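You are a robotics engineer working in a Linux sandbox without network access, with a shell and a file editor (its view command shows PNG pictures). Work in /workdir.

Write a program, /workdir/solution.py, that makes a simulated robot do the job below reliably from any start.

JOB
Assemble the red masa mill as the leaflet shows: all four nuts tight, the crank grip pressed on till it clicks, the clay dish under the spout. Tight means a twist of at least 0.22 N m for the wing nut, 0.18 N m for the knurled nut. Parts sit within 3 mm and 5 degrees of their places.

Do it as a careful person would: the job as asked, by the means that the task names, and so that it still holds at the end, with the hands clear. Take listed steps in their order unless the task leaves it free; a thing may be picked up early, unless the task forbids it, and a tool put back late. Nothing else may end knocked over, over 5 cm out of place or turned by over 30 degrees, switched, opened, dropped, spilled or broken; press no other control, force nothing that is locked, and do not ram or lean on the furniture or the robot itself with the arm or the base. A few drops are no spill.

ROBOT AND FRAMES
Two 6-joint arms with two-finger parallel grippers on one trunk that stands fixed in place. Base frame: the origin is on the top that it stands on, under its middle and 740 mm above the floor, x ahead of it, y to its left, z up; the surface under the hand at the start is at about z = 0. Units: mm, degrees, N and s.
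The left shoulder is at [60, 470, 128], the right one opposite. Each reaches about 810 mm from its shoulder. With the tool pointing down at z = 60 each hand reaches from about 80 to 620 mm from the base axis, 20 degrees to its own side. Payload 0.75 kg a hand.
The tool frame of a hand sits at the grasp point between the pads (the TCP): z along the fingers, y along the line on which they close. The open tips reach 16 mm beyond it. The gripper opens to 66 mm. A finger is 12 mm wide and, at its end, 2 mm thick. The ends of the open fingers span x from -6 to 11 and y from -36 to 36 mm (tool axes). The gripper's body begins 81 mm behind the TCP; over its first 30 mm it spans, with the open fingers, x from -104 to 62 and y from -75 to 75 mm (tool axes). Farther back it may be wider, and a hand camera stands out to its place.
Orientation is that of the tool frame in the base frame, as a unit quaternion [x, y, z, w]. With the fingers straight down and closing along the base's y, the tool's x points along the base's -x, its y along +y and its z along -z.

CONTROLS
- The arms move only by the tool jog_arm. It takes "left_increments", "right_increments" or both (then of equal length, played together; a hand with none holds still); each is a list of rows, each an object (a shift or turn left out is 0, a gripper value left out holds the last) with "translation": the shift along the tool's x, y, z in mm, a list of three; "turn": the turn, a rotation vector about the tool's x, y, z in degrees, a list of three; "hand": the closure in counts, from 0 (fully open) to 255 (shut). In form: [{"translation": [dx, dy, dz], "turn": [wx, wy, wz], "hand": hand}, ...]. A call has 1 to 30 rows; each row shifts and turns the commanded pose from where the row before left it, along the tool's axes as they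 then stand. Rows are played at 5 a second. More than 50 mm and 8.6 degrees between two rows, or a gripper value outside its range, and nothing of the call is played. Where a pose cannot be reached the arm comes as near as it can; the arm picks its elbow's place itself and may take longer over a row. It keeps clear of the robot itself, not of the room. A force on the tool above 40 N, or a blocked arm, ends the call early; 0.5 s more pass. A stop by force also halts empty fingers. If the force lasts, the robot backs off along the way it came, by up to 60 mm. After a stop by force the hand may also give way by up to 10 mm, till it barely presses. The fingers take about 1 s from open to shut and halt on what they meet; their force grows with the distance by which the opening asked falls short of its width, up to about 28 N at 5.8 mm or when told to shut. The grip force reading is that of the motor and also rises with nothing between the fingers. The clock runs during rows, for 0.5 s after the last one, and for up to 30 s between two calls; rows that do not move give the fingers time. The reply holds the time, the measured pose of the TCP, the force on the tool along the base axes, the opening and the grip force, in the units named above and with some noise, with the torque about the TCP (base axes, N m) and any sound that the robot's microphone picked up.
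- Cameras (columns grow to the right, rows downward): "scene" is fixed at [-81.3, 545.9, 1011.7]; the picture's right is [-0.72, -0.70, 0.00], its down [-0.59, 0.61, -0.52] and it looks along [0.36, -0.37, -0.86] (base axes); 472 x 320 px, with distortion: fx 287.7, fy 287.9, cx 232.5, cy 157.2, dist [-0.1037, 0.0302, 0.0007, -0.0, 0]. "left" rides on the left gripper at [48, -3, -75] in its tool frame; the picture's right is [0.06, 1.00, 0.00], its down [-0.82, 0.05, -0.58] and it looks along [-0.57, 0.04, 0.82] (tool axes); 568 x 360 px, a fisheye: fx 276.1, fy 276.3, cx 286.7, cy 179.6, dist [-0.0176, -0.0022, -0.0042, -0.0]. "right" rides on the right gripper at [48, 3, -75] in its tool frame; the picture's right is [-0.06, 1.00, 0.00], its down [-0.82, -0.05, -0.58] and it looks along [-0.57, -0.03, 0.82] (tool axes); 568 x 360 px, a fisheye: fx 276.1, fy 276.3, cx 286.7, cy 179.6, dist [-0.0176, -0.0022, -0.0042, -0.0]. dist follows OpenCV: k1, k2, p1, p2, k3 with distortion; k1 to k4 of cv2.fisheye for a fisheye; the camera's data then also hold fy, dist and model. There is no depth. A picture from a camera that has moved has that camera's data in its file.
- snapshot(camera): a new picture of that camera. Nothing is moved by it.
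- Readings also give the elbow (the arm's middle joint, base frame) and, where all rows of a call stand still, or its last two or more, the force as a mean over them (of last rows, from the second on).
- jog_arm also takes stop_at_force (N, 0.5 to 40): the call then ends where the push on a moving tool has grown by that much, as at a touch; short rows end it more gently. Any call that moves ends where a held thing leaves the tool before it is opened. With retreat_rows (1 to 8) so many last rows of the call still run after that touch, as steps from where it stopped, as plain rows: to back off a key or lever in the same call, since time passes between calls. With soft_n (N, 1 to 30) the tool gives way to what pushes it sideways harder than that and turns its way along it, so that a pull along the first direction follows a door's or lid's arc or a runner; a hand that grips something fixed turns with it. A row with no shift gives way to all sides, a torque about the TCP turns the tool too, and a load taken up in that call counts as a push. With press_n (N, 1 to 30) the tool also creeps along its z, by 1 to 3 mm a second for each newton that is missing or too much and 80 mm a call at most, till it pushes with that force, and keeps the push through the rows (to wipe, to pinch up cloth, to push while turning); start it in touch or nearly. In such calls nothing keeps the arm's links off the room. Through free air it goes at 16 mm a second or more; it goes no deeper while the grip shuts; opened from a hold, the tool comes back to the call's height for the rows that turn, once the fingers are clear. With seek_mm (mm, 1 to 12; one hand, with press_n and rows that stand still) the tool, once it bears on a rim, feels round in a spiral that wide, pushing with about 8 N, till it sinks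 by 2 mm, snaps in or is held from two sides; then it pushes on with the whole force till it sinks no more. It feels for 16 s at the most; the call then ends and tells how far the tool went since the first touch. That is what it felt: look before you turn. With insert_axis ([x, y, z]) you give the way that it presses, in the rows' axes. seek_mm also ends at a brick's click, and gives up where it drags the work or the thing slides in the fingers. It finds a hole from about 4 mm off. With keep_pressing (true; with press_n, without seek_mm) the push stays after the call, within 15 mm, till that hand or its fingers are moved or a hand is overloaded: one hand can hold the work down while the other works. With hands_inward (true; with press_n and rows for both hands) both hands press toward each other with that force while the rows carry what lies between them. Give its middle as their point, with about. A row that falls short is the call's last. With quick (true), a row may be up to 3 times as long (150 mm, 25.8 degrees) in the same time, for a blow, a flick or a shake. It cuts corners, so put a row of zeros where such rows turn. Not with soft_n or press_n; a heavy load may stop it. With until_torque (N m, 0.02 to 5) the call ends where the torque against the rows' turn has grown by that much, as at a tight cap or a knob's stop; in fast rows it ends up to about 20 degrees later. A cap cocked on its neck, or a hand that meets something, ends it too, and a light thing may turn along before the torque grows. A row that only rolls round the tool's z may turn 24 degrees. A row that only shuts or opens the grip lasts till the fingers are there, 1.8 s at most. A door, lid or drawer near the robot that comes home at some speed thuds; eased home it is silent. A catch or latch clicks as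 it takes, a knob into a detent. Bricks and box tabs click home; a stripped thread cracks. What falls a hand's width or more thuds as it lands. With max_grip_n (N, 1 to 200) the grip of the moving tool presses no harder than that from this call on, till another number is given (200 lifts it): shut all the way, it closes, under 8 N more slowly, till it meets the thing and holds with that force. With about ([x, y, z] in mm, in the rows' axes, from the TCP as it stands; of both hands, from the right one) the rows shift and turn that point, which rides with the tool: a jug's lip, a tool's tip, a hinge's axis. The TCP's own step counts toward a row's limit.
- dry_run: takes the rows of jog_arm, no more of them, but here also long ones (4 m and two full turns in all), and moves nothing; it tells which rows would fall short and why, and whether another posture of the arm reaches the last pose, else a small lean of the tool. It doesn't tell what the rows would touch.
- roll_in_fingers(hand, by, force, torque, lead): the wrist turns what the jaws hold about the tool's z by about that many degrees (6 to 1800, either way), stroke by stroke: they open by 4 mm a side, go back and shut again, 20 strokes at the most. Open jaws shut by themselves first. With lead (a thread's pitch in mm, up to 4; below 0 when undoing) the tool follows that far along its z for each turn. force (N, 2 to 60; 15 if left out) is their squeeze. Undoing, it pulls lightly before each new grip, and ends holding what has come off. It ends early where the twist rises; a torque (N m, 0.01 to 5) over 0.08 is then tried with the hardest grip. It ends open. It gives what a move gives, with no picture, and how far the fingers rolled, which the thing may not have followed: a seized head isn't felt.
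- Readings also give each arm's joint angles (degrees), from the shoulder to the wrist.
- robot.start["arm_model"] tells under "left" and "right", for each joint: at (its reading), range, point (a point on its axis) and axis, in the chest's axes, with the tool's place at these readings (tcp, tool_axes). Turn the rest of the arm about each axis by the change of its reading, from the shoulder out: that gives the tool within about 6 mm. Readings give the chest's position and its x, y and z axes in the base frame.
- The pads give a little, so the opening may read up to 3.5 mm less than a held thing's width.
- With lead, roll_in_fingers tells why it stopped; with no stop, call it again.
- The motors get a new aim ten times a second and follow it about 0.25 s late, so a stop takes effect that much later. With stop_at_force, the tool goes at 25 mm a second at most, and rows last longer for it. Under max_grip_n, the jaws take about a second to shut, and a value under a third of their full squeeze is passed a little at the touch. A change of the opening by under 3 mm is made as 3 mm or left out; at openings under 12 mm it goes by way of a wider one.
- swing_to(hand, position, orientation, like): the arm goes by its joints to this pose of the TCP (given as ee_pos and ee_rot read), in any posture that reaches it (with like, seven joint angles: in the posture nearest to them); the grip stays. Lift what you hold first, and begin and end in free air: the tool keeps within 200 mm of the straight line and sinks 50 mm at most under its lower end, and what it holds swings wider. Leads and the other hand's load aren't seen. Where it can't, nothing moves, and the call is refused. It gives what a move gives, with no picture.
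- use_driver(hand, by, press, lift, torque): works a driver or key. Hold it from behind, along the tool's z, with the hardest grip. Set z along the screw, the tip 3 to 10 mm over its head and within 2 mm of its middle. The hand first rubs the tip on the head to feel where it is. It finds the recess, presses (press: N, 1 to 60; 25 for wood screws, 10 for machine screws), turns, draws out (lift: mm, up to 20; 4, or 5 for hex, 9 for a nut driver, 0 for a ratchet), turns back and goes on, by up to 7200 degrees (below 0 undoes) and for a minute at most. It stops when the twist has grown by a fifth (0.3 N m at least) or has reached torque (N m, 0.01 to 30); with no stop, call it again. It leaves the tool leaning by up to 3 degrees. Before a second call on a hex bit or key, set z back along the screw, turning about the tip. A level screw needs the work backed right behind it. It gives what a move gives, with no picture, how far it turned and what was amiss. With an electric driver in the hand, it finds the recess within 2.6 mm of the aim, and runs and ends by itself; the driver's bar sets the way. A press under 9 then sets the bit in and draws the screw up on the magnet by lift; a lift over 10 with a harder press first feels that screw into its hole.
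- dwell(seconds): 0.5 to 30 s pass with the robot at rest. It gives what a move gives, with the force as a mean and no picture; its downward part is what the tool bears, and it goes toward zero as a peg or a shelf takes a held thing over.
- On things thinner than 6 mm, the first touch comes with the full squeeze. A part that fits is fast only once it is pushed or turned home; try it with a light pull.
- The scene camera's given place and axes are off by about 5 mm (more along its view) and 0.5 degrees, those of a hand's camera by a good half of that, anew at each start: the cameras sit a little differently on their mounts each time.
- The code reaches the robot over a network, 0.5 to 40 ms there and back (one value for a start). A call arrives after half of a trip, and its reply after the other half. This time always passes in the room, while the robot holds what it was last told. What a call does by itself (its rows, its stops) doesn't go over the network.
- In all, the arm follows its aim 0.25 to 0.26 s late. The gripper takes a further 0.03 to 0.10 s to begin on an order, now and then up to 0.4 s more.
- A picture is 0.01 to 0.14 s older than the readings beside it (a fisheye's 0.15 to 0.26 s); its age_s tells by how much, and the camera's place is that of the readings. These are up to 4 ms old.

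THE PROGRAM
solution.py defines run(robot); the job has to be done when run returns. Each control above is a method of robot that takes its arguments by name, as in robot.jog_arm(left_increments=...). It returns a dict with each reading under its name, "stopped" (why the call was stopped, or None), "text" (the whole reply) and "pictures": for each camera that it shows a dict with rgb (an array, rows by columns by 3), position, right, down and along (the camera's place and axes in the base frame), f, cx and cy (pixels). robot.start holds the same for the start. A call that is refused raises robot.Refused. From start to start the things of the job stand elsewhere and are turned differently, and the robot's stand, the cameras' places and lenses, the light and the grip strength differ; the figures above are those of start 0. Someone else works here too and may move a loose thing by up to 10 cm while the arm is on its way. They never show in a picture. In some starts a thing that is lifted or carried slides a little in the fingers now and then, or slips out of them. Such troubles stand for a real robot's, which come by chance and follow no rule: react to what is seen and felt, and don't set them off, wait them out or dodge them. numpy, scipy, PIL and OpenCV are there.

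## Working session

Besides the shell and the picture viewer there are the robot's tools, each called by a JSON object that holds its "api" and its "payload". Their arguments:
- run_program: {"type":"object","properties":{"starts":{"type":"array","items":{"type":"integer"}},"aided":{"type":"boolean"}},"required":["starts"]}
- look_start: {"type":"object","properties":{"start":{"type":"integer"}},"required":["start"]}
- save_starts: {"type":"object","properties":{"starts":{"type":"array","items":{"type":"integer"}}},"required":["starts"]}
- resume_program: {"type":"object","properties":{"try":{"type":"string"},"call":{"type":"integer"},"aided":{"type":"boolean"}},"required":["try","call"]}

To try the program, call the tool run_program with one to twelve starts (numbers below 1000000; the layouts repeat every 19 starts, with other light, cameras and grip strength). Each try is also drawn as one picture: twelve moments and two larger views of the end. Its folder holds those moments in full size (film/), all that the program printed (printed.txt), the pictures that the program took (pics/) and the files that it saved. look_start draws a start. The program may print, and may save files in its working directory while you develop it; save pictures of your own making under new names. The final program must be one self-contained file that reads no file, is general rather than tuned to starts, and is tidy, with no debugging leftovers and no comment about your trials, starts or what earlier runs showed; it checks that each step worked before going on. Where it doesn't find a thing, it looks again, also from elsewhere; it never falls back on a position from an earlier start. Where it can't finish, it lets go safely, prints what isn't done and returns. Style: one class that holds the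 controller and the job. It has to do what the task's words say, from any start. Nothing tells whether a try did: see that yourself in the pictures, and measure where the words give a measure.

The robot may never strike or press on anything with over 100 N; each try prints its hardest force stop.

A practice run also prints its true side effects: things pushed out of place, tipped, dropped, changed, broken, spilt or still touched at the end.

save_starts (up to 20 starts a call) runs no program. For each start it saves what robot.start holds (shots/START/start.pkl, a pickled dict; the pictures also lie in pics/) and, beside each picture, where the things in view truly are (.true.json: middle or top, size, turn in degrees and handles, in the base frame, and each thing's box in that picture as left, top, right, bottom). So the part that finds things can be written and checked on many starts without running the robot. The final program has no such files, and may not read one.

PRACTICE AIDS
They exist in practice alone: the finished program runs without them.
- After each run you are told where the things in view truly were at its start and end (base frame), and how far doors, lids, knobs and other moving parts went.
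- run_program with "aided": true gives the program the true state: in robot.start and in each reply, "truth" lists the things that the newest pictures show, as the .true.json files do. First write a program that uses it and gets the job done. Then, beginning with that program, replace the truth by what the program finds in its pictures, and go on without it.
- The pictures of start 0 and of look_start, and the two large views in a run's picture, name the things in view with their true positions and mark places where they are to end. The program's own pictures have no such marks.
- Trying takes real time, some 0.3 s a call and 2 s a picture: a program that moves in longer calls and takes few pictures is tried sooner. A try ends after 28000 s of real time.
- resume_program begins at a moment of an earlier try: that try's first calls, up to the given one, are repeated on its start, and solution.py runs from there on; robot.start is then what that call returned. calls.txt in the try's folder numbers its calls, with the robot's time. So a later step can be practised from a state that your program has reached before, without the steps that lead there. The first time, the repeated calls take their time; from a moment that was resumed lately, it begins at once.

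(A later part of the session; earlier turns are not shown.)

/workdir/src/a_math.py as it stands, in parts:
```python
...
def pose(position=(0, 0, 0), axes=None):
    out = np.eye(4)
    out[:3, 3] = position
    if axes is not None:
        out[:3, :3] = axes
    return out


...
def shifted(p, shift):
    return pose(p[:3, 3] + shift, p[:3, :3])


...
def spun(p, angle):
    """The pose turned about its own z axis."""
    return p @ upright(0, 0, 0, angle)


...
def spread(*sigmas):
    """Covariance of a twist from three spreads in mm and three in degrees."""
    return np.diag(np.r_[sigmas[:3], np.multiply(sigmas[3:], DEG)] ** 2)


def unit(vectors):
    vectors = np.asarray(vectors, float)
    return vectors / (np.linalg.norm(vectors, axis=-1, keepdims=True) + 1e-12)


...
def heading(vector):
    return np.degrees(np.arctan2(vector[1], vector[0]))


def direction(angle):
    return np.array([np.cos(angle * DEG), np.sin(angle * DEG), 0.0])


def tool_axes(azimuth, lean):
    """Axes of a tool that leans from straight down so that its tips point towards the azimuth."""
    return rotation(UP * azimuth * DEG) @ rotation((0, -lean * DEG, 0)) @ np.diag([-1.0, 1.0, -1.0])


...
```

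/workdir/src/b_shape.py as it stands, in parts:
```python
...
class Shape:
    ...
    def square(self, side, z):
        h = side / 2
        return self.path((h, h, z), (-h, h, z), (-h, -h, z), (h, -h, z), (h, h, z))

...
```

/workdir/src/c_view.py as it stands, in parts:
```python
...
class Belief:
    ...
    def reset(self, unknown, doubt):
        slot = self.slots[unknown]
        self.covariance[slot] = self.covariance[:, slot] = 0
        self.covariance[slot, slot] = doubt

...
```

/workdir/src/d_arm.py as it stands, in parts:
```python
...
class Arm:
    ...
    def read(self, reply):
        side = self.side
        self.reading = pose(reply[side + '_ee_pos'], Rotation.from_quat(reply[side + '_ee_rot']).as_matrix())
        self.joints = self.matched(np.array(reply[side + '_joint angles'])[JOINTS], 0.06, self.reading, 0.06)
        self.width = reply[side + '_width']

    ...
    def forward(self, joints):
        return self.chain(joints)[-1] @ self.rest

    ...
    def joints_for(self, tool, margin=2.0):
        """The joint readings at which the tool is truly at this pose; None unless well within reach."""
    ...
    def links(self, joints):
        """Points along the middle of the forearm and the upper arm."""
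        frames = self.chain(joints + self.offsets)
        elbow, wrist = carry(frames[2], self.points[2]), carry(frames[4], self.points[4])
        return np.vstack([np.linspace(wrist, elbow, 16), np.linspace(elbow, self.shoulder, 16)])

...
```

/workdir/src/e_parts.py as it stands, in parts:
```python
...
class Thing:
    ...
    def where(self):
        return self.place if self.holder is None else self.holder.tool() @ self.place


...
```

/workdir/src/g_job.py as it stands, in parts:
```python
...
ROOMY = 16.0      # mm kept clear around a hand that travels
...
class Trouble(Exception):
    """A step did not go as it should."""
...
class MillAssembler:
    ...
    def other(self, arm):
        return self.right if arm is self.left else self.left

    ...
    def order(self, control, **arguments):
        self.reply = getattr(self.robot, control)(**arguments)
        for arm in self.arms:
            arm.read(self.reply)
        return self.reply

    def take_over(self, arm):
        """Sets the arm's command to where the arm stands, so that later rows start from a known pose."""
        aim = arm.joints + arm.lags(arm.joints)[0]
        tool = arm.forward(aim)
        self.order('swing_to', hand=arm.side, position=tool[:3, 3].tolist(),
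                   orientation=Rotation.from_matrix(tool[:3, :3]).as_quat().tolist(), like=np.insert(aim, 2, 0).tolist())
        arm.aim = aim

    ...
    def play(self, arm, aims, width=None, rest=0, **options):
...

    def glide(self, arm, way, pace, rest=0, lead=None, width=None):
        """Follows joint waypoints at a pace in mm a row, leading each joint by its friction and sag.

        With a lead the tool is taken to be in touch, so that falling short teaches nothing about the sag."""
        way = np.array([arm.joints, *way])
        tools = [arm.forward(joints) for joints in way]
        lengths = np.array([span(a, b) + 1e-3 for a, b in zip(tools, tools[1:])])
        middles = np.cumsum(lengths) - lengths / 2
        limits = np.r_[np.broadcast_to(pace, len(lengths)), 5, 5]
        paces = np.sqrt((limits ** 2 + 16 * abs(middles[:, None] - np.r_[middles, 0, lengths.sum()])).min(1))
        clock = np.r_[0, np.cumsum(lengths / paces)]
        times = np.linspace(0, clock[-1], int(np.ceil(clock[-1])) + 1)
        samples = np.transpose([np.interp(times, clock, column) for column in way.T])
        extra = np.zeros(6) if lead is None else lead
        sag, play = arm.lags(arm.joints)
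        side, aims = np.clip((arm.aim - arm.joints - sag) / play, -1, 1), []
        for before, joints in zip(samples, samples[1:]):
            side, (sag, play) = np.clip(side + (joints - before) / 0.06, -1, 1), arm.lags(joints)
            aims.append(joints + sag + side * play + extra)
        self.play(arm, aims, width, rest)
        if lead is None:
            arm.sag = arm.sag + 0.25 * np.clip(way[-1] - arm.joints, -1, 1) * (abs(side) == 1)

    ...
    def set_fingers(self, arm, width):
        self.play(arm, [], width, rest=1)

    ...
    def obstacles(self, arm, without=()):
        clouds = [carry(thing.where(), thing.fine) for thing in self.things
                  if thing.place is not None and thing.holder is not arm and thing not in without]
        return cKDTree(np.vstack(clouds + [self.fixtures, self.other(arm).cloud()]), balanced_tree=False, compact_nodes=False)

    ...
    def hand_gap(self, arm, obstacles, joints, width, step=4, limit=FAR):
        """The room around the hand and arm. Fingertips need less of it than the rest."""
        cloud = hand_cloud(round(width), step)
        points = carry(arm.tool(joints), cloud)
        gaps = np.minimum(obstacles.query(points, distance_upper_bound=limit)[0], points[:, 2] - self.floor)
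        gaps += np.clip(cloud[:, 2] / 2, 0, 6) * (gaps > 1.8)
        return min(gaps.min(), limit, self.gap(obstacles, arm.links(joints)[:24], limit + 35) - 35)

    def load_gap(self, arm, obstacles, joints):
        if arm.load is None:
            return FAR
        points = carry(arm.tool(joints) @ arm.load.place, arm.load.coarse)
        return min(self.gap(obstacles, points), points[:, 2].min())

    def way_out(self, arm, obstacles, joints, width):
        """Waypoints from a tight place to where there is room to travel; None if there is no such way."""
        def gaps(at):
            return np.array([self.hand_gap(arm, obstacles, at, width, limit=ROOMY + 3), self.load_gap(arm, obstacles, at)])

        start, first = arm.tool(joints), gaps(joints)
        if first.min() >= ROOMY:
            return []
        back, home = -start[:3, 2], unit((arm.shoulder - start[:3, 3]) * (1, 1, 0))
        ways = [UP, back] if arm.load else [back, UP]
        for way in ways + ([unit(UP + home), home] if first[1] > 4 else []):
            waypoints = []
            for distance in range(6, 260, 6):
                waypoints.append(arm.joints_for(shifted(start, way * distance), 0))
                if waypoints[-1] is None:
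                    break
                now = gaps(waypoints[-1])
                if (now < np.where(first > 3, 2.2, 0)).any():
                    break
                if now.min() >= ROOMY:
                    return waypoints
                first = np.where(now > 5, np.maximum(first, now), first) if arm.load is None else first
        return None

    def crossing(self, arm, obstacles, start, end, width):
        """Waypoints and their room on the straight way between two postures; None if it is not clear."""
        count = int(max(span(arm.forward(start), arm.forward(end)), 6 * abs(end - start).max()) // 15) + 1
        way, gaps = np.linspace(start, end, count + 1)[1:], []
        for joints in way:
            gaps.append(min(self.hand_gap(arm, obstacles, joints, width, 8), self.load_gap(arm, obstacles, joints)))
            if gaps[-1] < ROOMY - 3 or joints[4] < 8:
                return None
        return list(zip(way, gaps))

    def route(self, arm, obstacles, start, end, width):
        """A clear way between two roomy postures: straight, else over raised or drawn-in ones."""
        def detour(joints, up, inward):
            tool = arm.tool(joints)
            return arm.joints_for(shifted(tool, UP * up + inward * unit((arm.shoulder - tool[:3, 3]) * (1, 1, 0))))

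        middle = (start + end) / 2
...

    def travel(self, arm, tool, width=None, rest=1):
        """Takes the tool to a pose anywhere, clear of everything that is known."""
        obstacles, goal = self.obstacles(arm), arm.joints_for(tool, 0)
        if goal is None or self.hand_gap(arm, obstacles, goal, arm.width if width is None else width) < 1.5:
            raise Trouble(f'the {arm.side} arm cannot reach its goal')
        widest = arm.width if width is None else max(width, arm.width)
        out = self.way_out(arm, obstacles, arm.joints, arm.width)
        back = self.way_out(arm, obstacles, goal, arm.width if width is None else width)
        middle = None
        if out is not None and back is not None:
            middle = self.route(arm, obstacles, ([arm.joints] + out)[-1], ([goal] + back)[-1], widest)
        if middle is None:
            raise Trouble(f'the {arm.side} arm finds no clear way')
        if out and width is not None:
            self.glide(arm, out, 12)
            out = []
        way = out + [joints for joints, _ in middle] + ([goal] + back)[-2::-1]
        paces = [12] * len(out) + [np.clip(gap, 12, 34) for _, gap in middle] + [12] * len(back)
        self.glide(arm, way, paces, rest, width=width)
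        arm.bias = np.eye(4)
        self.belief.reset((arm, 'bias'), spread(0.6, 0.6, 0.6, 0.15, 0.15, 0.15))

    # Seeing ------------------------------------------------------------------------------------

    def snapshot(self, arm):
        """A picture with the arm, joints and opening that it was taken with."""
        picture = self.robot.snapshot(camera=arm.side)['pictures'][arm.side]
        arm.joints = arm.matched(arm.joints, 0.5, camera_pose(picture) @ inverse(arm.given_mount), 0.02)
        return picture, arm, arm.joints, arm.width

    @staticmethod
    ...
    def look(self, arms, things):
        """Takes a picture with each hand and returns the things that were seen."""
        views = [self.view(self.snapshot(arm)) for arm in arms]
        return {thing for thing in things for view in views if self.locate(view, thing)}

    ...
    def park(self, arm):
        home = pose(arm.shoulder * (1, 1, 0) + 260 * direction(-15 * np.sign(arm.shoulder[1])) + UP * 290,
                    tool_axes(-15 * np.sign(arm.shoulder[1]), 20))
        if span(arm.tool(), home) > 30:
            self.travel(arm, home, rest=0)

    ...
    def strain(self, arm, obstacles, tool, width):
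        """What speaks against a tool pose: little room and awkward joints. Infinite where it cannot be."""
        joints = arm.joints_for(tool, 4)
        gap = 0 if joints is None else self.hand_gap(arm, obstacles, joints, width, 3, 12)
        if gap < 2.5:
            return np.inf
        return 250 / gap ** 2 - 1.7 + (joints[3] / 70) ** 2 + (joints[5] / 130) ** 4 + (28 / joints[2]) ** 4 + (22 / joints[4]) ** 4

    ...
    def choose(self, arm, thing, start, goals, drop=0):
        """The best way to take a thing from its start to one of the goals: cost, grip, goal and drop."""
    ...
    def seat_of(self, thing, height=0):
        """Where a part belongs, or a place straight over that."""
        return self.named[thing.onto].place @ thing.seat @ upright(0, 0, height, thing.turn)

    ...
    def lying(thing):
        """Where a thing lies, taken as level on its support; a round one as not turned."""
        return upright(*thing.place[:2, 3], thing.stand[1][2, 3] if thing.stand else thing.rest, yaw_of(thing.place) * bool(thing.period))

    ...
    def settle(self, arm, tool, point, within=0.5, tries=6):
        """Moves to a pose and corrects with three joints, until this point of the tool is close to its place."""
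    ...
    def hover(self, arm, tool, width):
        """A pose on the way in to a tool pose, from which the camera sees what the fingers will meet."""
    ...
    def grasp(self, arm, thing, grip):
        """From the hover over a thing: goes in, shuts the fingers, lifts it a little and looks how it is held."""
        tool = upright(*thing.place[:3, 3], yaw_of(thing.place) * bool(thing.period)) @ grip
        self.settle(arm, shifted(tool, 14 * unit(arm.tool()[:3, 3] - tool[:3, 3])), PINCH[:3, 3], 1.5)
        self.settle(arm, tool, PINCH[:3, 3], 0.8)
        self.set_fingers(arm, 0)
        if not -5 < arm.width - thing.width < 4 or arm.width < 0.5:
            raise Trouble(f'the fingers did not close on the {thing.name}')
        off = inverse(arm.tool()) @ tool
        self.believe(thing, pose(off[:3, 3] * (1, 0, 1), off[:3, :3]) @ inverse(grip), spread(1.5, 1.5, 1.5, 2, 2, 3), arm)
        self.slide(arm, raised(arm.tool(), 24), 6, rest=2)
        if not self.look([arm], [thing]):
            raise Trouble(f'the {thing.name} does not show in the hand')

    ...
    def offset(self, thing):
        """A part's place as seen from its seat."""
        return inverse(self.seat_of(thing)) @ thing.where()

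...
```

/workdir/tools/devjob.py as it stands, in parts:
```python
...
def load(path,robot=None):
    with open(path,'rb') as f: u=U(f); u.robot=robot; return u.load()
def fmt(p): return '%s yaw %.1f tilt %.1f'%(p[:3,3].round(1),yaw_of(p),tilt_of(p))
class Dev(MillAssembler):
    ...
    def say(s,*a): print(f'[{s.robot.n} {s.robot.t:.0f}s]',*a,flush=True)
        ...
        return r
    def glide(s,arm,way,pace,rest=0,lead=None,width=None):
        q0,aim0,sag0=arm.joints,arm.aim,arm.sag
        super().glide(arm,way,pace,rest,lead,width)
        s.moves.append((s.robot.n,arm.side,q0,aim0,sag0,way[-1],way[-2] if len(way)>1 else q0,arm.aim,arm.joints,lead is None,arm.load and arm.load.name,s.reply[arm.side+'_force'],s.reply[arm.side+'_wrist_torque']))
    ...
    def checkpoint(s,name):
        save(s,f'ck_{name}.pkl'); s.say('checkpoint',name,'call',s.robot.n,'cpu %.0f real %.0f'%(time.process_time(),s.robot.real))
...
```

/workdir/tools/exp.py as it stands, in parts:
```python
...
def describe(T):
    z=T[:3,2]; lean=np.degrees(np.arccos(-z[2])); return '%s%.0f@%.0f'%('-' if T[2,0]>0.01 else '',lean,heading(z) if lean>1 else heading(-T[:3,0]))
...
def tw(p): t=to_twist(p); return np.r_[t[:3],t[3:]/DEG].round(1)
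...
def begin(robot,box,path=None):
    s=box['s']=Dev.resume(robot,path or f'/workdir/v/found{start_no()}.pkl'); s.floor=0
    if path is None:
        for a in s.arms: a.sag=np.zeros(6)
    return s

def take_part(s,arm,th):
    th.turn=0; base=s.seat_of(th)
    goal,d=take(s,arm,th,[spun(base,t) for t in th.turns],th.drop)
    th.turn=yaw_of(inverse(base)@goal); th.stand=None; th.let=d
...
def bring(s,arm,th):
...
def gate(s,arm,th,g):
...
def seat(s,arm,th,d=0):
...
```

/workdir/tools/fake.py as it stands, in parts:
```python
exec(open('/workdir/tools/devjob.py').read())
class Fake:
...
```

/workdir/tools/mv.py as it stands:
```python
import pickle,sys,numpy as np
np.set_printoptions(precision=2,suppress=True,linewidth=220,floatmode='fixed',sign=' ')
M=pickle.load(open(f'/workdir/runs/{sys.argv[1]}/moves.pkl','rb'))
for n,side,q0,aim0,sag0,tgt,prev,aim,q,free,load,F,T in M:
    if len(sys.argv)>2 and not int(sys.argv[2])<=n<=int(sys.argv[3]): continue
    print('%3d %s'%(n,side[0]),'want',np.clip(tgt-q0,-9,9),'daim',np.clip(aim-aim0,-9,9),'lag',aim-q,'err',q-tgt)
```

View /workdir/runs/018_start4/film.png

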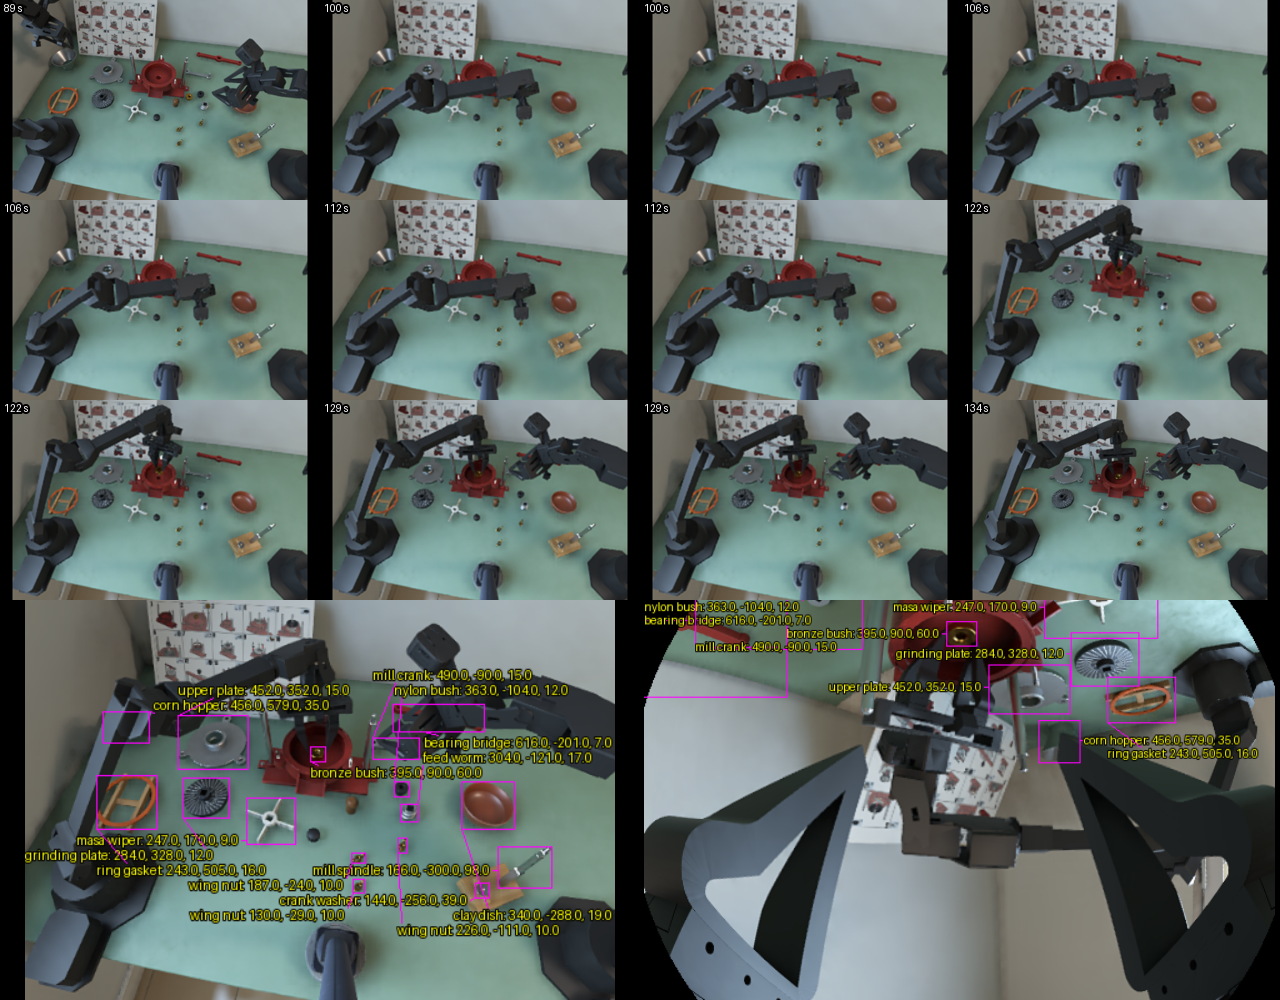

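```bash
cd /workdir; cat > solution.py <<'EOF'
exec(open('/workdir/tools/exp.py').read(),globals())
@guard
def run(robot,box):
    s=begin(robot,box); s.keep=False
    L,R=s.arms; s.park(R)
    s.travel(L,pose((300,20,200),tool_axes(-60,0)))
    print(L.joints)
    def swing(aim):
        tool=L.forward(aim)
        s.order('swing_to',hand='left',position=tool[:3,3].tolist(),orientation=Rotation.from_matrix(tool[:3,:3]).as_quat().tolist(),like=np.insert(aim,2,0).tolist()); L.aim=aim
    B=np.array([0.3,1.2,0.6,0.3,0.4,0.3]); c=L.aim.copy()
    def report(tag,lags,t0):
        lags=np.array(lags); print(tag,'dt %.1f'%((s.robot.t-t0)/len(lags)),'mean',lags[0::2].mean(0),lags[1::2].mean(0),'sd',np.sqrt((lags[0::2].var(0,ddof=1)+lags[1::2].var(0,ddof=1))/2))
    for tag,f in (('swing',swing),('jog',lambda a:s.play(L,[a],rest=1))):
        lags=[]; t0=s.robot.t
        for k in range(12): f(c+(-1)**k*B*1.6); lags.append(L.aim-L.joints)
        report(tag,lags,t0)
    for size,n in ((0.03,1),(0.1,1),(0.3,1),(0.6,1),(1.0,1),(0.1,10),(0.3,10)):
        d=[]
        for k in range(8):
            q=L.joints; s.play(L,list(L.aim+np.outer(np.arange(1,n+1),np.eye(6)[1])*(-1)**k*size/9.5),rest=1); d.append(L.joints-q)
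        print(size,n,'rms dq',np.sqrt(np.mean(np.square(d),0)))
EOF
```

```text
(no output)
```

{"api": "resume_program", "payload": {"try": "010_start4", "call": 45}}

```text
start 4: the program ran to its end; ended at 202 s after 82 calls; force stops 0; side effects: none; picture: runs/019_start4/film.png
truly, at the start (base frame, mm): bronze bush middle [342.0, -54.0, 11.0], turned -79.0 degrees; mill spindle middle [166.0, -300.0, 98.0], turned -64.0 degrees; masa wiper middle [247.0, 170.0, 9.0], turned -13.0 degrees; grinding plate middle [284.0, 328.0, 12.0], turned -93.0 degrees; corn hopper middle [456.0, 579.0, 35.0], turned -81.0 degrees; feed worm middle [304.0, -121.0, 17.0], turned -96.0 degrees; ring gasket middle [243.0, 505.0, 16.0], turned -89.0 degrees; upper plate middle [452.0, 352.0, 15.0], turned -90.0 degrees; bearing bridge middle [616.0, -201.0, 7.0], turned -98.0 degrees; nylon bush middle [363.0, -104.0, 12.0], turned -92.0 degrees; mill crank middle [490.0, -90.0, 15.0], turned -96.0 degrees; crank washer middle [144.0, -256.0, 39.0], turned -64.0 degrees; clay dish middle [340.0, -288.0, 19.0], turned -94.0 degrees; wing nut middle [187.0, -24.0, 10.0], turned -51.0 degrees; wing nut middle [130.0, -29.0, 10.0], turned -34.0 degrees; wing nut middle [226.0, -111.0, 10.0], turned -18.0 degrees
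truly, at the end (base frame, mm): bronze bush middle [342.0, -54.0, 11.0], turned -79.0 degrees; mill spindle middle [166.0, -300.0, 98.0], turned -64.0 degrees; masa wiper middle [247.0, 170.0, 9.0], turned -13.0 degrees; grinding plate middle [284.0, 328.0, 12.0], turned -93.0 degrees; corn hopper middle [456.0, 579.0, 35.0], turned -81.0 degrees; feed worm middle [304.0, -121.0, 17.0], turned -96.0 degrees; ring gasket middle [243.0, 505.0, 16.0], turned -89.0 degrees; upper plate middle [452.0, 352.0, 15.0], turned -90.0 degrees; bearing bridge middle [616.0, -201.0, 7.0], turned -98.0 degrees; nylon bush middle [363.0, -104.0, 12.0], turned -92.0 degrees; mill crank middle [490.0, -90.0, 15.0], turned -96.0 degrees; crank washer middle [144.0, -256.0, 39.0], turned -64.0 degrees; clay dish middle [340.0, -288.0, 19.0], turned -94.0 degrees; wing nut middle [187.0, -24.0, 10.0], turned -51.0 degrees; wing nut middle [130.0, -29.0, 10.0], turned -34.0 degrees; wing nut middle [226.0, -111.0, 10.0], turned -18.0 degrees
[60.85 32.52 47.62  3.83 98.89  1.92]
swing dt 0.8 mean [ 0.18 -0.37  0.11  0.19  0.14  0.13] [-0.17 -2.8  -0.67 -0.16 -0.35 -0.1 ] sd [0.06 0.11 0.29 0.12 0.18 0.1 ]
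jog dt 1.2 mean [ 0.14 -0.36 -0.11  0.17  0.22  0.11] [-0.12 -2.77 -0.79 -0.15 -0.18 -0.02] sd [0.09 0.34 0.48 0.08 0.34 0.16]
0.03 1 rms dq [0.02 0.04 0.05 0.02 0.03 0.03]
0.1 1 rms dq [0.01 0.03 0.03 0.01 0.03 0.04]
0.3 1 rms dq [0.01 0.03 0.03 0.01 0.04 0.01]
0.6 1 rms dq [0.01 0.02 0.02 0.01 0.02 0.02]
1.0 1 rms dq [0.01 0.03 0.09 0.01 0.07 0.01]
0.1 10 rms dq [0.01 0.05 0.13 0.03 0.05 0.02]
0.3 10 rms dq [0.02 0.05 0.37 0.02 0.3  0.03]
```

```bash
cd /workdir; cat > /tmp/a.py <<'EOF'
exec(open('/workdir/tools/exp.py').read())
s=load('/workdir/runs/018_start4/fail.pkl')
L,R=s.arms; ob=s.obstacles(L); T=L.tool()
print(L.joints,describe(T))
for name,w in (('back',-T[:3,2]),('up',UP)):
    print(name,[None if j is None else round(s.hand_gap(L,ob,j,L.width),1) for j in [L.joints_for(shifted(T,w*d),0) for d in range(0,200,6)]])
out=s.way_out(L,ob,L.joints,L.width); print(out and len(out))
EOF
python /tmp/a.py
```

```text
[39.09 44.26 52.28 22.67 96.59 55.33] -23@-166
back [np.float64(8.6), np.float64(10.8), np.float64(9.2), np.float64(6.4), np.float64(2.1), np.float64(4.6), np.float64(3.1), np.float64(1.2), np.float64(2.0), np.float64(2.1), np.float64(2.0), np.float64(2.2), np.float64(1.0), None, None, None, None, None, None, None, None, None, None, None, None, None, None, None, None, None, None, None, None, None]
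up [np.float64(8.6), np.float64(10.7), np.float64(13.6), np.float64(11.8), np.float64(11.6), np.float64(12.9), np.float64(13.1), np.float64(11.5), np.float64(12.1), np.float64(12.8), np.float64(13.7), np.float64(11.6), np.float64(11.7), np.float64(12.8), np.float64(13.2), np.float64(11.4), np.float64(12.3), np.float64(12.8), np.float64(10.3), None, None, None, None, None, None, None, None, None, None, None, None, None, None, None]
None
```

```bash
cd /workdir; python - <<'EOF'
p='src/g_job.py'; s=open(p).read()
a=s.index("    def way_out(self"); b=s.index("    def crossing(self")
s=s[:a]+'''    def gaps(self, arm, obstacles, joints, width):
        return np.array([self.hand_gap(arm, obstacles, joints, width, limit=ROOMY + 3), self.load_gap(arm, obstacles, joints)])

    def leg(self, arm, obstacles, joints, width, way):
        """Waypoints along a straight line, each with its room, until there is enough room or the line is blocked."""
        start, widest, steps = arm.tool(joints), self.gaps(arm, obstacles, joints, width), []
        for distance in range(6, 260, 6):
            joints = arm.joints_for(shifted(start, way * distance), 0)
            if joints is None:
                break
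            gaps = self.gaps(arm, obstacles, joints, width)
            if (gaps < np.where(widest > 4, 2.2, 0)).any():
                break
            steps.append((joints, gaps.min()))
            widest[0] = max(widest[0], gaps[0] - 1)
            if gaps.min() >= ROOMY:
                break
        return steps

    def way_out(self, arm, obstacles, joints, width):
        """Waypoints from a tight place to where there is room to travel; None if there is no such way."""
        first, start = self.gaps(arm, obstacles, joints, width), arm.tool(joints)
        if first.min() >= ROOMY:
            return []
        back, home = -start[:3, 2], unit((arm.shoulder - start[:3, 3]) * (1, 1, 0))
        corners = [[]] if first.min() > 6 else []
        for way in [UP] if first[1] < 6 else [UP, back] if arm.load else [back, UP]:
            steps = self.leg(arm, obstacles, joints, width, way)
            if steps and steps[-1][1] >= ROOMY:
                return [step[0] for step in steps]
            corners = [steps[:end] for end in range(len(steps), 0, -3) if steps[end - 1][1] > 6][:3] + corners
        for steps, way in itertools.product(corners, (UP + home, home, *(UP / 2 + direction(heading(home) + turn) for turn in (70, -70)))):
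            steps = steps + self.leg(arm, obstacles, steps[-1][0] if steps else joints, width, unit(way))
            if steps and steps[-1][1] >= ROOMY:
                return [step[0] for step in steps]
        return None

'''+s[b:]
s=s.replace("self.settle(arm, tool, PINCH[:3, 3], 0.8)","self.settle(arm, tool, PINCH[:3, 3], 0.9, 14)")
open(p,'w').write(s)
EOF
cat > solution.py <<'EOF'
exec(open('/workdir/tools/exp.py').read(),globals())
@guard
def run(robot,box):
    s=begin(robot,box)
    L,R=s.arms
    for name,arm in (('bronze bush',L),('spindle',R)):
        th=s.named[name]; s.park(s.other(arm)); d=take_part(s,arm,th); bring(s,arm,th)
        for g in th.gates:
            if not gate(s,arm,th,g): raise Trouble('stuck')
        seat(s,arm,th,d); s.park(arm); s.say('look',len(s.look([s.other(arm)],[s.mill,th])),tw(s.offset(th)))
        s.checkpoint(name.split()[-1])
    th=s.named['wiper']; arm=L; s.park(R); d=take_part(s,arm,th); bring(s,arm,th)
    if not gate(s,arm,th,th.gates[0]): raise Trouble('stuck')
    s.checkpoint('wiper_round')
    gate(s,arm,th,th.gates[1])
EOF
```

```text
(no output)
```

{"api": "resume_program", "payload": {"try": "010_start4", "call": 45}}

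```text
start 4: the program ran to its end; ended at 92 s after 1 calls; force stops 0; side effects: none; picture: runs/020_start4/film.png
truly, at the start (base frame, mm): bronze bush middle [342.0, -54.0, 11.0], turned -79.0 degrees; mill spindle middle [166.0, -300.0, 98.0], turned -64.0 degrees; masa wiper middle [247.0, 170.0, 9.0], turned -13.0 degrees; grinding plate middle [284.0, 328.0, 12.0], turned -93.0 degrees; corn hopper middle [456.0, 579.0, 35.0], turned -81.0 degrees; feed worm middle [304.0, -121.0, 17.0], turned -96.0 degrees; ring gasket middle [243.0, 505.0, 16.0], turned -89.0 degrees; upper plate middle [452.0, 352.0, 15.0], turned -90.0 degrees; bearing bridge middle [616.0, -201.0, 7.0], turned -98.0 degrees; nylon bush middle [363.0, -104.0, 12.0], turned -92.0 degrees; mill crank middle [490.0, -90.0, 15.0], turned -96.0 degrees; crank washer middle [144.0, -256.0, 39.0], turned -64.0 degrees; clay dish middle [340.0, -288.0, 19.0], turned -94.0 degrees; wing nut middle [187.0, -24.0, 10.0], turned -51.0 degrees; wing nut middle [130.0, -29.0, 10.0], turned -34.0 degrees; wing nut middle [226.0, -111.0, 10.0], turned -18.0 degrees
truly, at the end (base frame, mm): bronze bush middle [342.0, -54.0, 11.0], turned -79.0 degrees; mill spindle middle [166.0, -300.0, 98.0], turned -64.0 degrees; masa wiper middle [247.0, 170.0, 9.0], turned -13.0 degrees; grinding plate middle [284.0, 328.0, 12.0], turned -93.0 degrees; corn hopper middle [456.0, 579.0, 35.0], turned -81.0 degrees; feed worm middle [304.0, -121.0, 17.0], turned -96.0 degrees; ring gasket middle [243.0, 505.0, 16.0], turned -89.0 degrees; upper plate middle [452.0, 352.0, 15.0], turned -90.0 degrees; bearing bridge middle [616.0, -201.0, 7.0], turned -98.0 degrees; nylon bush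 middle [363.0, -104.0, 12.0], turned -92.0 degrees; mill crank middle [490.0, -90.0, 15.0], turned -96.0 degrees; crank washer middle [144.0, -256.0, 39.0], turned -64.0 degrees; clay dish middle [340.0, -288.0, 19.0], turned -94.0 degrees; wing nut middle [187.0, -24.0, 10.0], turned -51.0 degrees; wing nut middle [130.0, -29.0, 10.0], turned -34.0 degrees; wing nut middle [226.0, -111.0, 10.0], turned -18.0 degrees
[1 92s] bronze bush left cost 3.8 0@75 -> 0@-30 drop 0.0
Traceback (most recent call last):
  File "<string>", line 35, in take_part
  File "<string>", line 20, in take
  File "/workdir/src/g_job.py", line 217, in travel
    raise Trouble(f'the {arm.side} arm finds no clear way')
<run_path>.Trouble: the left arm finds no clear way
```

```bash
cd /workdir; cat tools/fake.py; python - <<'EOF'
p='src/g_job.py'; s=open(p).read()
a=s.index("    def travel(self"); b=s.index("    # Seeing ---")
s=s[:a]+'''    def leave(self, arm):
        """Takes a hand out of a tight place."""
        out = self.way_out(arm, self.obstacles(arm), arm.joints, arm.width)
        if out is None:
            raise Trouble(f'the {arm.side} hand finds no way out')
        if out:
            self.glide(arm, out, 12)

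    def travel(self, arm, tool, width=None, rest=1):
        """Takes the tool to a pose anywhere, clear of everything that is known."""
        if width is not None and abs(width - arm.width) > 3:
            self.leave(arm)
            self.set_fingers(arm, width)
        obstacles, goal = self.obstacles(arm), arm.joints_for(tool, 0)
        if goal is None or self.hand_gap(arm, obstacles, goal, arm.width) < 1.5:
            raise Trouble(f'the {arm.side} arm cannot reach its goal')
        out, back = (self.way_out(arm, obstacles, joints, arm.width) for joints in (arm.joints, goal))
        middle = None
        if out is not None and back is not None:
            middle = self.route(arm, obstacles, ([arm.joints] + out)[-1], ([goal] + back)[-1], arm.width)
        if middle is None:
            raise Trouble(f'the {arm.side} arm finds no clear way')
        way = out + [joints for joints, _ in middle] + ([goal] + back)[-2::-1]
        self.glide(arm, way, [12] * len(out) + [np.clip(gap, 12, 34) for _, gap in middle] + [12] * len(back), rest)
        arm.bias = np.eye(4)
        self.belief.reset((arm, 'bias'), spread(0.6, 0.6, 0.6, 0.15, 0.15, 0.15))

'''+s[b:]
s=s.replace("def glide(self, arm, way, pace, rest=0, lead=None, width=None):","def glide(self, arm, way, pace, rest=0, lead=None):").replace("self.play(arm, aims, width, rest)\n        if lead","self.play(arm, aims, rest=rest)\n        if lead")
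open(p,'w').write(s)
p='tools/devjob.py'; s=open(p).read()
s=s.replace("def glide(s,arm,way,pace,rest=0,lead=None,width=None):","def glide(s,arm,way,pace,rest=0,lead=None):").replace("super().glide(arm,way,pace,rest,lead,width)","super().glide(arm,way,pace,rest,lead)")
open(p,'w').write(s)
EOF
```

```text
exec(open('/workdir/tools/devjob.py').read())
class Fake:
    """kinematic stand-in for planner tests"""
    class Refused(Exception): pass
    def __init__(s,n):
        s.start=pickle.load(open(f'/workdir/shots/{n}/start.pkl','rb')); s.arms={h:Arm(h,s.start) for h in ('left','right')}
        s.cmd={h:a.forward(a.joints) for h,a in s.arms.items()}; s.w={h:66. for h in s.arms}; s.t=0
        s.start['truth']=json.load(open(f'/workdir/shots/{n}/pics/000_scene.true.json'))
        if isinstance(s.start['truth'],dict): s.start['truth']=s.start['truth']['things']
    def reply(s):
        r={'stopped':None,'text':'','time_s':s.t,'pictures':{}}
        for h,a in s.arms.items():
            T=s.cmd[h]; q=a.solve(T); assert q is not None
            r.update({h+'_ee_pos':T[:3,3],h+'_ee_rot':Rotation.from_matrix(T[:3,:3]).as_quat(),h+'_joint angles':np.insert(q,2,0),h+'_width':s.w[h],h+'_force':[0,0,0],h+'_wrist_torque':[0,0,0]})
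        return r
    def jog_arm(s,left_increments=(),right_increments=(),**kw):
        for h,rows in (('left',left_increments),('right',right_increments)):
            assert len(rows)<=30
            for r in rows:
                t,w=np.array(r.get('translation',[0,0,0])),np.array(r.get('turn',[0,0,0])); assert np.linalg.norm(t)<=50 and np.linalg.norm(w)<=8.6
                s.cmd[h]=s.cmd[h]@from_twist(np.r_[t,w*DEG])
                if 'hand' in r: s.w[h]=66*(1-r['hand']/255)
        s.t+=0.5+0.2*max(len(left_increments),len(right_increments)); return s.reply()
    def dry_run(s,**kw): return {'text':'every row is in reach','stopped':None}
    def swing_to(s,hand,position,orientation,like=None):
        s.cmd[hand]=pose(position,Rotation.from_quat(orientation).as_matrix()); return s.reply()
    def snapshot(s,camera):
        p=dict(s.start['pictures'][camera]); c=s.cmd[camera]@s.arms[camera].given_mount; p.update(position=c[:3,3],right=c[:3,0],down=c[:3,1],along=c[:3,2]); return {'pictures':{camera:p}}
```

{"api": "resume_program", "payload": {"try": "010_start4", "call": 45}}

```text
start 4: the program ran to its end; ended at 94 s after 2 calls; force stops 0; side effects: none; picture: runs/021_start4/film.png
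truly, at the start (base frame, mm): bronze bush middle [342.0, -54.0, 11.0], turned -79.0 degrees; mill spindle middle [166.0, -300.0, 98.0], turned -64.0 degrees; masa wiper middle [247.0, 170.0, 9.0], turned -13.0 degrees; grinding plate middle [284.0, 328.0, 12.0], turned -93.0 degrees; corn hopper middle [456.0, 579.0, 35.0], turned -81.0 degrees; feed worm middle [304.0, -121.0, 17.0], turned -96.0 degrees; ring gasket middle [243.0, 505.0, 16.0], turned -89.0 degrees; upper plate middle [452.0, 352.0, 15.0], turned -90.0 degrees; bearing bridge middle [616.0, -201.0, 7.0], turned -98.0 degrees; nylon bush middle [363.0, -104.0, 12.0], turned -92.0 degrees; mill crank middle [490.0, -90.0, 15.0], turned -96.0 degrees; crank washer middle [144.0, -256.0, 39.0], turned -64.0 degrees; clay dish middle [340.0, -288.0, 19.0], turned -94.0 degrees; wing nut middle [187.0, -24.0, 10.0], turned -51.0 degrees; wing nut middle [130.0, -29.0, 10.0], turned -34.0 degrees; wing nut middle [226.0, -111.0, 10.0], turned -18.0 degrees
truly, at the end (base frame, mm): bronze bush middle [342.0, -54.0, 11.0], turned -79.0 degrees; mill spindle middle [166.0, -300.0, 98.0], turned -64.0 degrees; masa wiper middle [247.0, 170.0, 9.0], turned -13.0 degrees; grinding plate middle [284.0, 328.0, 12.0], turned -93.0 degrees; corn hopper middle [456.0, 579.0, 35.0], turned -81.0 degrees; feed worm middle [304.0, -121.0, 17.0], turned -96.0 degrees; ring gasket middle [243.0, 505.0, 16.0], turned -89.0 degrees; upper plate middle [452.0, 352.0, 15.0], turned -90.0 degrees; bearing bridge middle [616.0, -201.0, 7.0], turned -98.0 degrees; nylon bush middle [363.0, -104.0, 12.0], turned -92.0 degrees; mill crank middle [490.0, -90.0, 15.0], turned -96.0 degrees; crank washer middle [144.0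, -256.0, 39.0], turned -64.0 degrees; clay dish middle [340.0, -288.0, 19.0], turned -94.0 degrees; wing nut middle [187.0, -24.0, 10.0], turned -51.0 degrees; wing nut middle [130.0, -29.0, 10.0], turned -34.0 degrees; wing nut middle [226.0, -111.0, 10.0], turned -18.0 degrees
[1 92s] bronze bush left cost 3.8 0@75 -> 0@-30 drop 0.0
Traceback (most recent call last):
  File "<string>", line 35, in take_part
  File "<string>", line 20, in take
  File "/workdir/src/g_job.py", line 226, in travel
    raise Trouble(f'the {arm.side} arm finds no clear way')
<run_path>.Trouble: the left arm finds no clear way
```

```bash
cd /workdir; cat > /tmp/a.py <<'EOF'
exec(open('/workdir/tools/exp.py').read())
s=load('/workdir/runs/021_start4/fail.pkl')
L,R=s.arms; th=s.named['bronze bush']; start=s.lying(th)
c,grip,goal,d=s.choose(L,th,start,[spun(s.seat_of(th),t) for t in th.turns]); ob=s.obstacles(L)
T=s.hover(L,start@grip,43); j=L.joints_for(T,0); print(fmt(T),j,L.joints,L.width)
print([len(s.way_out(L,ob,q,L.width)) for q in (L.joints,j)],[s.hand_gap(L,ob,q,L.width,st) for q in (L.joints,j) for st in (4,8)])
for up,inw in ((0,0),(40,0),(80,0),(40,70),(80,70),(140,70),(140,150),(210,150)):
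    q=L.joints_for(shifted(T,UP*up+inw*unit((L.shoulder-T[:3,3])*(1,1,0))))
    print(up,inw,None if q is None else (bool(s.crossing(L,ob,q,j,L.width)),bool(s.crossing(L,ob,L.joints,q,L.width))))
EOF
python /tmp/a.py
```

```text
[332.1 -48.5  66.4] yaw 77.1 tilt 180.0 [ 61.33  58.84  24.17   3.86  96.23 137.12] [ 14.7  -32.25 109.49   3.9   80.67  -0.22] 43.0
[0, 0] [40.0, 40.0, np.float64(16.90348320651236), np.float64(16.90348320651236)]
0 0 (True, False)
40 0 None
80 0 None
40 70 (False, False)
80 70 (False, True)
140 70 (False, True)
140 150 (False, True)
210 150 (False, True)
```

```bash
cd /workdir; python - <<'EOF'
p='src/g_job.py'; s=open(p).read()
s=s.replace("""            tool = arm.tool(joints)
            return arm.joints_for(shifted(tool, UP * up + inward * unit((arm.shoulder - tool[:3, 3]) * (1, 1, 0))))
""","""            wrist = arm.links(joints)[0] - arm.shoulder
            moved = wrist + UP * up - inward * unit(wrist * (1, 1, 0))
            return arm.joints_for(shifted(arm.tool(joints), moved * min(1, 580 / np.linalg.norm(moved)) - wrist))
""")
s=s.replace("(28 / joints[2]) ** 4","(37 / joints[2]) ** 4")
open(p,'w').write(s)
EOF
cat > /tmp/a.py <<'EOF'
exec(open('/workdir/tools/exp.py').read())
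s=load('/workdir/runs/021_start4/fail.pkl')
L,R=s.arms; th=s.named['bronze bush']; start=s.lying(th)
c,grip,goal,d=s.choose(L,th,start,[spun(s.seat_of(th),t) for t in th.turns]); ob=s.obstacles(L)
T=s.hover(L,start@grip,43); j=L.joints_for(T,0); print(c,describe(T),fmt(T),j,L.joints,L.width)
print(len(s.route(L,ob,L.joints,j,43)))
EOF
python /tmp/a.py
```

```text
4.637479026716976 -20@15 [319.5 -57.1  69.6] yaw -165.0 tilt 160.0 [ 69.36  53.79  35.66 -15.94  88.06 -94.67] [ 14.7  -32.25 109.49   3.9   80.67  -0.22] 43.0
52
```

{"api": "resume_program", "payload": {"try": "010_start4", "call": 45}}

```text
start 4: the program ran to its end; ended at 170 s after 48 calls; force stops 0; side effects: mill spindle is still touched; picture: runs/022_start4/film.png
truly, at the start (base frame, mm): bronze bush middle [342.0, -54.0, 11.0], turned -79.0 degrees; mill spindle middle [166.0, -300.0, 98.0], turned -64.0 degrees; masa wiper middle [247.0, 170.0, 9.0], turned -13.0 degrees; grinding plate middle [284.0, 328.0, 12.0], turned -93.0 degrees; corn hopper middle [456.0, 579.0, 35.0], turned -81.0 degrees; feed worm middle [304.0, -121.0, 17.0], turned -96.0 degrees; ring gasket middle [243.0, 505.0, 16.0], turned -89.0 degrees; upper plate middle [452.0, 352.0, 15.0], turned -90.0 degrees; bearing bridge middle [616.0, -201.0, 7.0], turned -98.0 degrees; nylon bush middle [363.0, -104.0, 12.0], turned -92.0 degrees; mill crank middle [490.0, -90.0, 15.0], turned -96.0 degrees; crank washer middle [144.0, -256.0, 39.0], turned -64.0 degrees; clay dish middle [340.0, -288.0, 19.0], turned -94.0 degrees; wing nut middle [187.0, -24.0, 10.0], turned -51.0 degrees; wing nut middle [130.0, -29.0, 10.0], turned -34.0 degrees; wing nut middle [226.0, -111.0, 10.0], turned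 -18.0 degrees
truly, at the end (base frame, mm): bronze bush middle [395.0, 90.0, 60.0], turned 100.0 degrees; mill spindle middle [398.0, 93.0, 162.0], turned 124.0 degrees; masa wiper middle [247.0, 170.0, 9.0], turned -13.0 degrees; grinding plate middle [284.0, 328.0, 12.0], turned -93.0 degrees; corn hopper middle [456.0, 579.0, 35.0], turned -81.0 degrees; feed worm middle [304.0, -121.0, 17.0], turned -96.0 degrees; ring gasket middle [243.0, 505.0, 16.0], turned -89.0 degrees; upper plate middle [452.0, 352.0, 15.0], turned -90.0 degrees; bearing bridge middle [616.0, -201.0, 7.0], turned -98.0 degrees; nylon bush middle [363.0, -104.0, 12.0], turned -92.0 degrees; mill crank middle [490.0, -90.0, 15.0], turned -96.0 degrees; crank washer middle [144.0, -255.0, 39.0], turned -64.0 degrees; clay dish middle [340.0, -288.0, 19.0], turned -94.0 degrees; wing nut middle [187.0, -24.0, 10.0], turned -51.0 degrees; wing nut middle [130.0, -29.0, 10.0], turned -34.0 degrees; wing nut middle [226.0, -111.0, 10.0], turned -18.0 degrees
[1 92s] bronze bush left cost 4.6 -20@15 -> -20@-165 drop 0.0
[4 102s]  seen [ 0.4  0.2 -0.4 -0.   0.  -0. ]
[10 108s]  held w 30.8 [ 0.5 -0.   0.  -1.1  0.1 -0.2]
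[15 123s] rise 28 True [-0.6 -0.4 26.  -0.2  0.4  0. ]
[21 127s] gate 12 True [ 0.5  0.1 14.8 -0.1 -0.1 -0.1] [ 0.1  1.1 -1.7]
[22 128s]  -> [ 0.1 -0.5  5.5  0.   0.  -0.2] [ 2.2 -1.7  0.4]
[23 130s] seat [ 0.1  0.   1.   0.2  0.1 -0.3] [0.1 0.8 7. ]
[24 131s] let go 38.8
[26 135s] look 2 [-0.2 -0.   0.7 -0.  -0.  -0. ]
[26 135s] checkpoint bush call 26 cpu 5 real 75
[26 135s] spindle right cost 5.2 55@-153 -> 55@35 drop 0.0
[29 143s]  seen [ 1.3  2.6 -1.4 -0.2  0.  -1.8]
[34 150s]  held w 13.6 [ 0.8  0.1  2.1  1.5 -0.5 -0.1]
[40 163s] rise 37 True [-2.7 -0.1 31.   0.4  0.5  0.2]
[47 169s] gate 20 True [ 0.4 -0.1 23.5 -0.1  0.3  0.4] [0.5 3.8 1.1]
[48 170s]  -> [ 1.1 -1.8 23.4 -1.   0.1  0.4] [-0.9 -0.4  7.7]
Traceback (most recent call last):
  File "<string>", line 9, in run
  File "solution.py", line 9, in run
    if not gate(s,arm,th,g): raise Trouble('stuck')
                             ^^^^^^^^^^^^^^^^^^^^^^
<run_path>.Trouble: stuck
```

```bash
cd /workdir; grep fit runs/022_start4/log.txt | cut -c1-150 | tail -22; python tools/mv.py 022_start4 35 50| cut -c1-210; ls runs/022_start4/fits | tail -8; cat tools/mont.py
```

```text
[4 102s] fit 4 l bronze bush OK sup 0.69 n 97 sur 0.3 d [ 0.4  0.2  1.  -0.   0.  -0. ] dist 154
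[10 108s] fit 10 l bronze bush OK sup 0.82 n 105 sur 0.6 d [ 0.3 -0.1  0.2 -1.2  0.1 -0. ] dist 117
[15 123s] fit 14 l mill OK sup 0.62 n 524 sur 1.7 d [-1.2  0.1  0.4  0.1  0.1 -0.1] dist 189
[15 123s] fit 15 r mill OK sup 0.54 n 534 sur 1.0 d [-0.4  0.2 -0.3  0.1 -0.   0.1] dist 383
[15 123s] fit 14 l bronze bush OK sup 0.74 n 106 sur 0.6 d [ 0.1 -0.3  0.3 -0.2 -0.3  0. ] dist 116
[15 123s] fit 15 r bronze bush OK sup 0.46 n 62 sur 0.6 d [-0.3 -0.  -0.2 -0.1  0.9  0. ] dist 333
[18 124s] fit 17 l mill OK sup 0.62 n 486 sur 1.5 d [-0.3  0.4 -0.7  0.1  0.1 -0.1] dist 180
[18 124s] fit 18 r mill OK sup 0.59 n 500 sur 0.6 d [ 0.   0.2 -0.2  0.1 -0.   0. ] dist 383
[18 124s] fit 17 l bronze bush OK sup 0.74 n 105 sur 0.4 d [ 0.1 -0.1  0.8 -0.1  0.2  0. ] dist 116
[18 124s] fit 18 r bronze bush OK sup 0.46 n 61 sur 0.2 d [-0.1 -0.   0.  -0.1  0.3 -0. ] dist 338
[26 135s] fit 26 r mill OK sup 0.59 n 539 sur 0.4 d [ 0.1  0.1 -0.1  0.   0.   0. ] dist 383
[26 135s] fit 26 r bronze bush OK sup 0.67 n 62 sur 0.8 d [-0.3 -0.   0.7 -0.  -0.   0. ] dist 348
[29 143s] fit 29 r spindle OK sup 0.57 n 253 sur 1.6 d [ 1.6  2.8 -1.3 -0.  -0.4 -1.8] dist 175
[34 150s] fit 34 r spindle OK sup 0.73 n 235 sur 1.7 d [ 0.9 -0.9  2.   1.3 -0.5 -0.1] dist 131
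[40 163s] fit 39 r mill OK sup 0.61 n 457 sur 2.9 d [-0.9 -0.9 -1.6 -0.3  0.   0.2] dist 194
[40 163s] fit 40 l mill OK sup 0.64 n 609 sur 1.4 d [ 0.6 -0.9  0.5 -0.1 -0.  -0.1] dist 356
[40 163s] fit 39 r spindle OK sup 0.65 n 236 sur 0.6 d [ 0.   0.3 -0.2  0.1  0.   0.5] dist 131
[40 163s] fit 40 l spindle REJ sup 0.24 n 185 sur -1.0 d [ 0.1 -0.3  0.1  0.6  0.1  0.1] dist 295
[44 166s] fit 43 r mill OK sup 0.59 n 500 sur 0.8 d [-0.4 -0.3  0.3 -0.1  0.   0.1] dist 187
[44 166s] fit 44 l mill OK sup 0.63 n 574 sur 0.8 d [-0.1  0.1 -0.  -0.   0.  -0.1] dist 356
[44 166s] fit 43 r spindle OK sup 0.64 n 236 sur 0.4 d [-0.   0.1 -0.1 -0.   0.   0.3] dist 131
[44 166s] fit 44 l spindle REJ sup 0.16 n 182 sur -1.0 d [ 0.  -0.6 -0.   0.1  0.   0. ] dist 300
 36 r want [ 9.00  9.00 -9.00 -9.00 -9.00  9.00] daim [ 9.00  9.00 -9.00 -9.00 -9.00  9.00] lag [ 0.15 -0.62 -0.01 -0.21 -0.51  0.25] err [-0.02  0.34  0.03 -0.13  0.30 -0.13]
 38 l want [ 9.00  9.00 -4.19 -7.79 -9.00  9.00] daim [ 9.00  9.00 -4.93 -7.89 -9.00  9.00] lag [-0.03  0.23 -0.89 -0.14 -0.20  0.02] err [ 0.15 -0.42  0.08 -0.04 -0.13  0.14]
 41 r want [ 0.26  0.31  0.92 -2.14 -0.82  3.01] daim [ 0.20  0.71  1.15 -2.47 -0.72  3.15] lag [ 0.26 -0.58  0.30 -0.87 -0.28  1.01] err [-0.12  0.22 -0.28  0.56  0.01 -0.86]
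 42 r want [ 0.09 -0.13  0.01  0.00  0.10  0.00] daim [ 0.00 -2.21 -0.20  0.42  0.43 -0.65] lag [ 0.15 -2.77  0.08 -0.38 -0.09  0.30] err [ 0.02  0.11  0.00 -0.06  0.14  0.07]
 45 r want [ 0.08  0.02 -0.02  0.00 -0.16  0.00] daim [ 0.02  0.51 -0.14 -0.15 -0.45  0.08] lag [ 0.12 -2.24 -0.24  0.10 -0.14 -0.36] err [ 0.05 -0.02  0.02 -0.37 -0.14  0.45]
 46 r want [ 0.02  0.02  0.03  0.00  0.23  0.00] daim [ 0.06  0.45  0.26 -0.28  0.53  0.34] lag [ 0.14 -1.76 -0.09 -0.08  0.37  0.08] err [ 0.01 -0.05  0.08 -0.10 -0.21 -0.10]
 47 r want [-0.01  0.02  0.01  0.00  0.08  0.00] daim [-0.04  0.37  0.09 -0.07 -0.08  0.00] lag [ 0.09 -1.37 -0.04 -0.06  0.26 -0.11] err [ 0.02 -0.04  0.03 -0.10 -0.05  0.19]
 48 r want [-0.03  0.62  0.74 -1.49 -0.56  2.30] daim [-0.08  1.54  0.87 -1.72 -0.99  2.68] lag [-0.08  0.18  0.25  0.28 -0.07  0.44] err [ 0.12 -0.63 -0.16 -0.56 -0.09 -0.18]
import sys, cv2, numpy as np
# usage: mont.py dst cols scale files...
dst=sys.argv[1]; cols=int(sys.argv[2]); s=float(sys.argv[3]); fs=sys.argv[4:]
ims=[]
for f in fs:
    im=cv2.imread(f); im=cv2.resize(im,None,fx=s,fy=s,interpolation=cv2.INTER_CUBIC if s>1 else cv2.INTER_AREA)
    cv2.putText(im,'/'.join(f.split('/')[-3:]).replace('pics/','').replace('.png',''),(4,14),0,0.5,(0,255,255),1)
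    ims.append(im)
h=max(i.shape[0] for i in ims); w=max(i.shape[1] for i in ims)
rows=(len(ims)+cols-1)//cols
out=np.zeros((rows*h,cols*w,3),np.uint8)
for k,i in enumerate(ims): out[(k//cols)*h:(k//cols)*h+i.shape[0],(k%cols)*w:(k%cols)*w+i.shape[1]]=i
cv2.imwrite(dst,out)ls: cannot access 'runs/022_start4/fits': No such file or directory
```

```bash
cd /workdir; sed -i "s/s.floor=0$/s.floor=0; s.keep=True/" tools/exp.py; ls runs/022_start4/pics | grep png | tail -4; python tools/mont.py v/a.png 2 1.3 $(ls runs/022_start4/pics/*.png | tail -2)
```

```text
108_right.png
109_left.png
113_right.png
114_left.png
```

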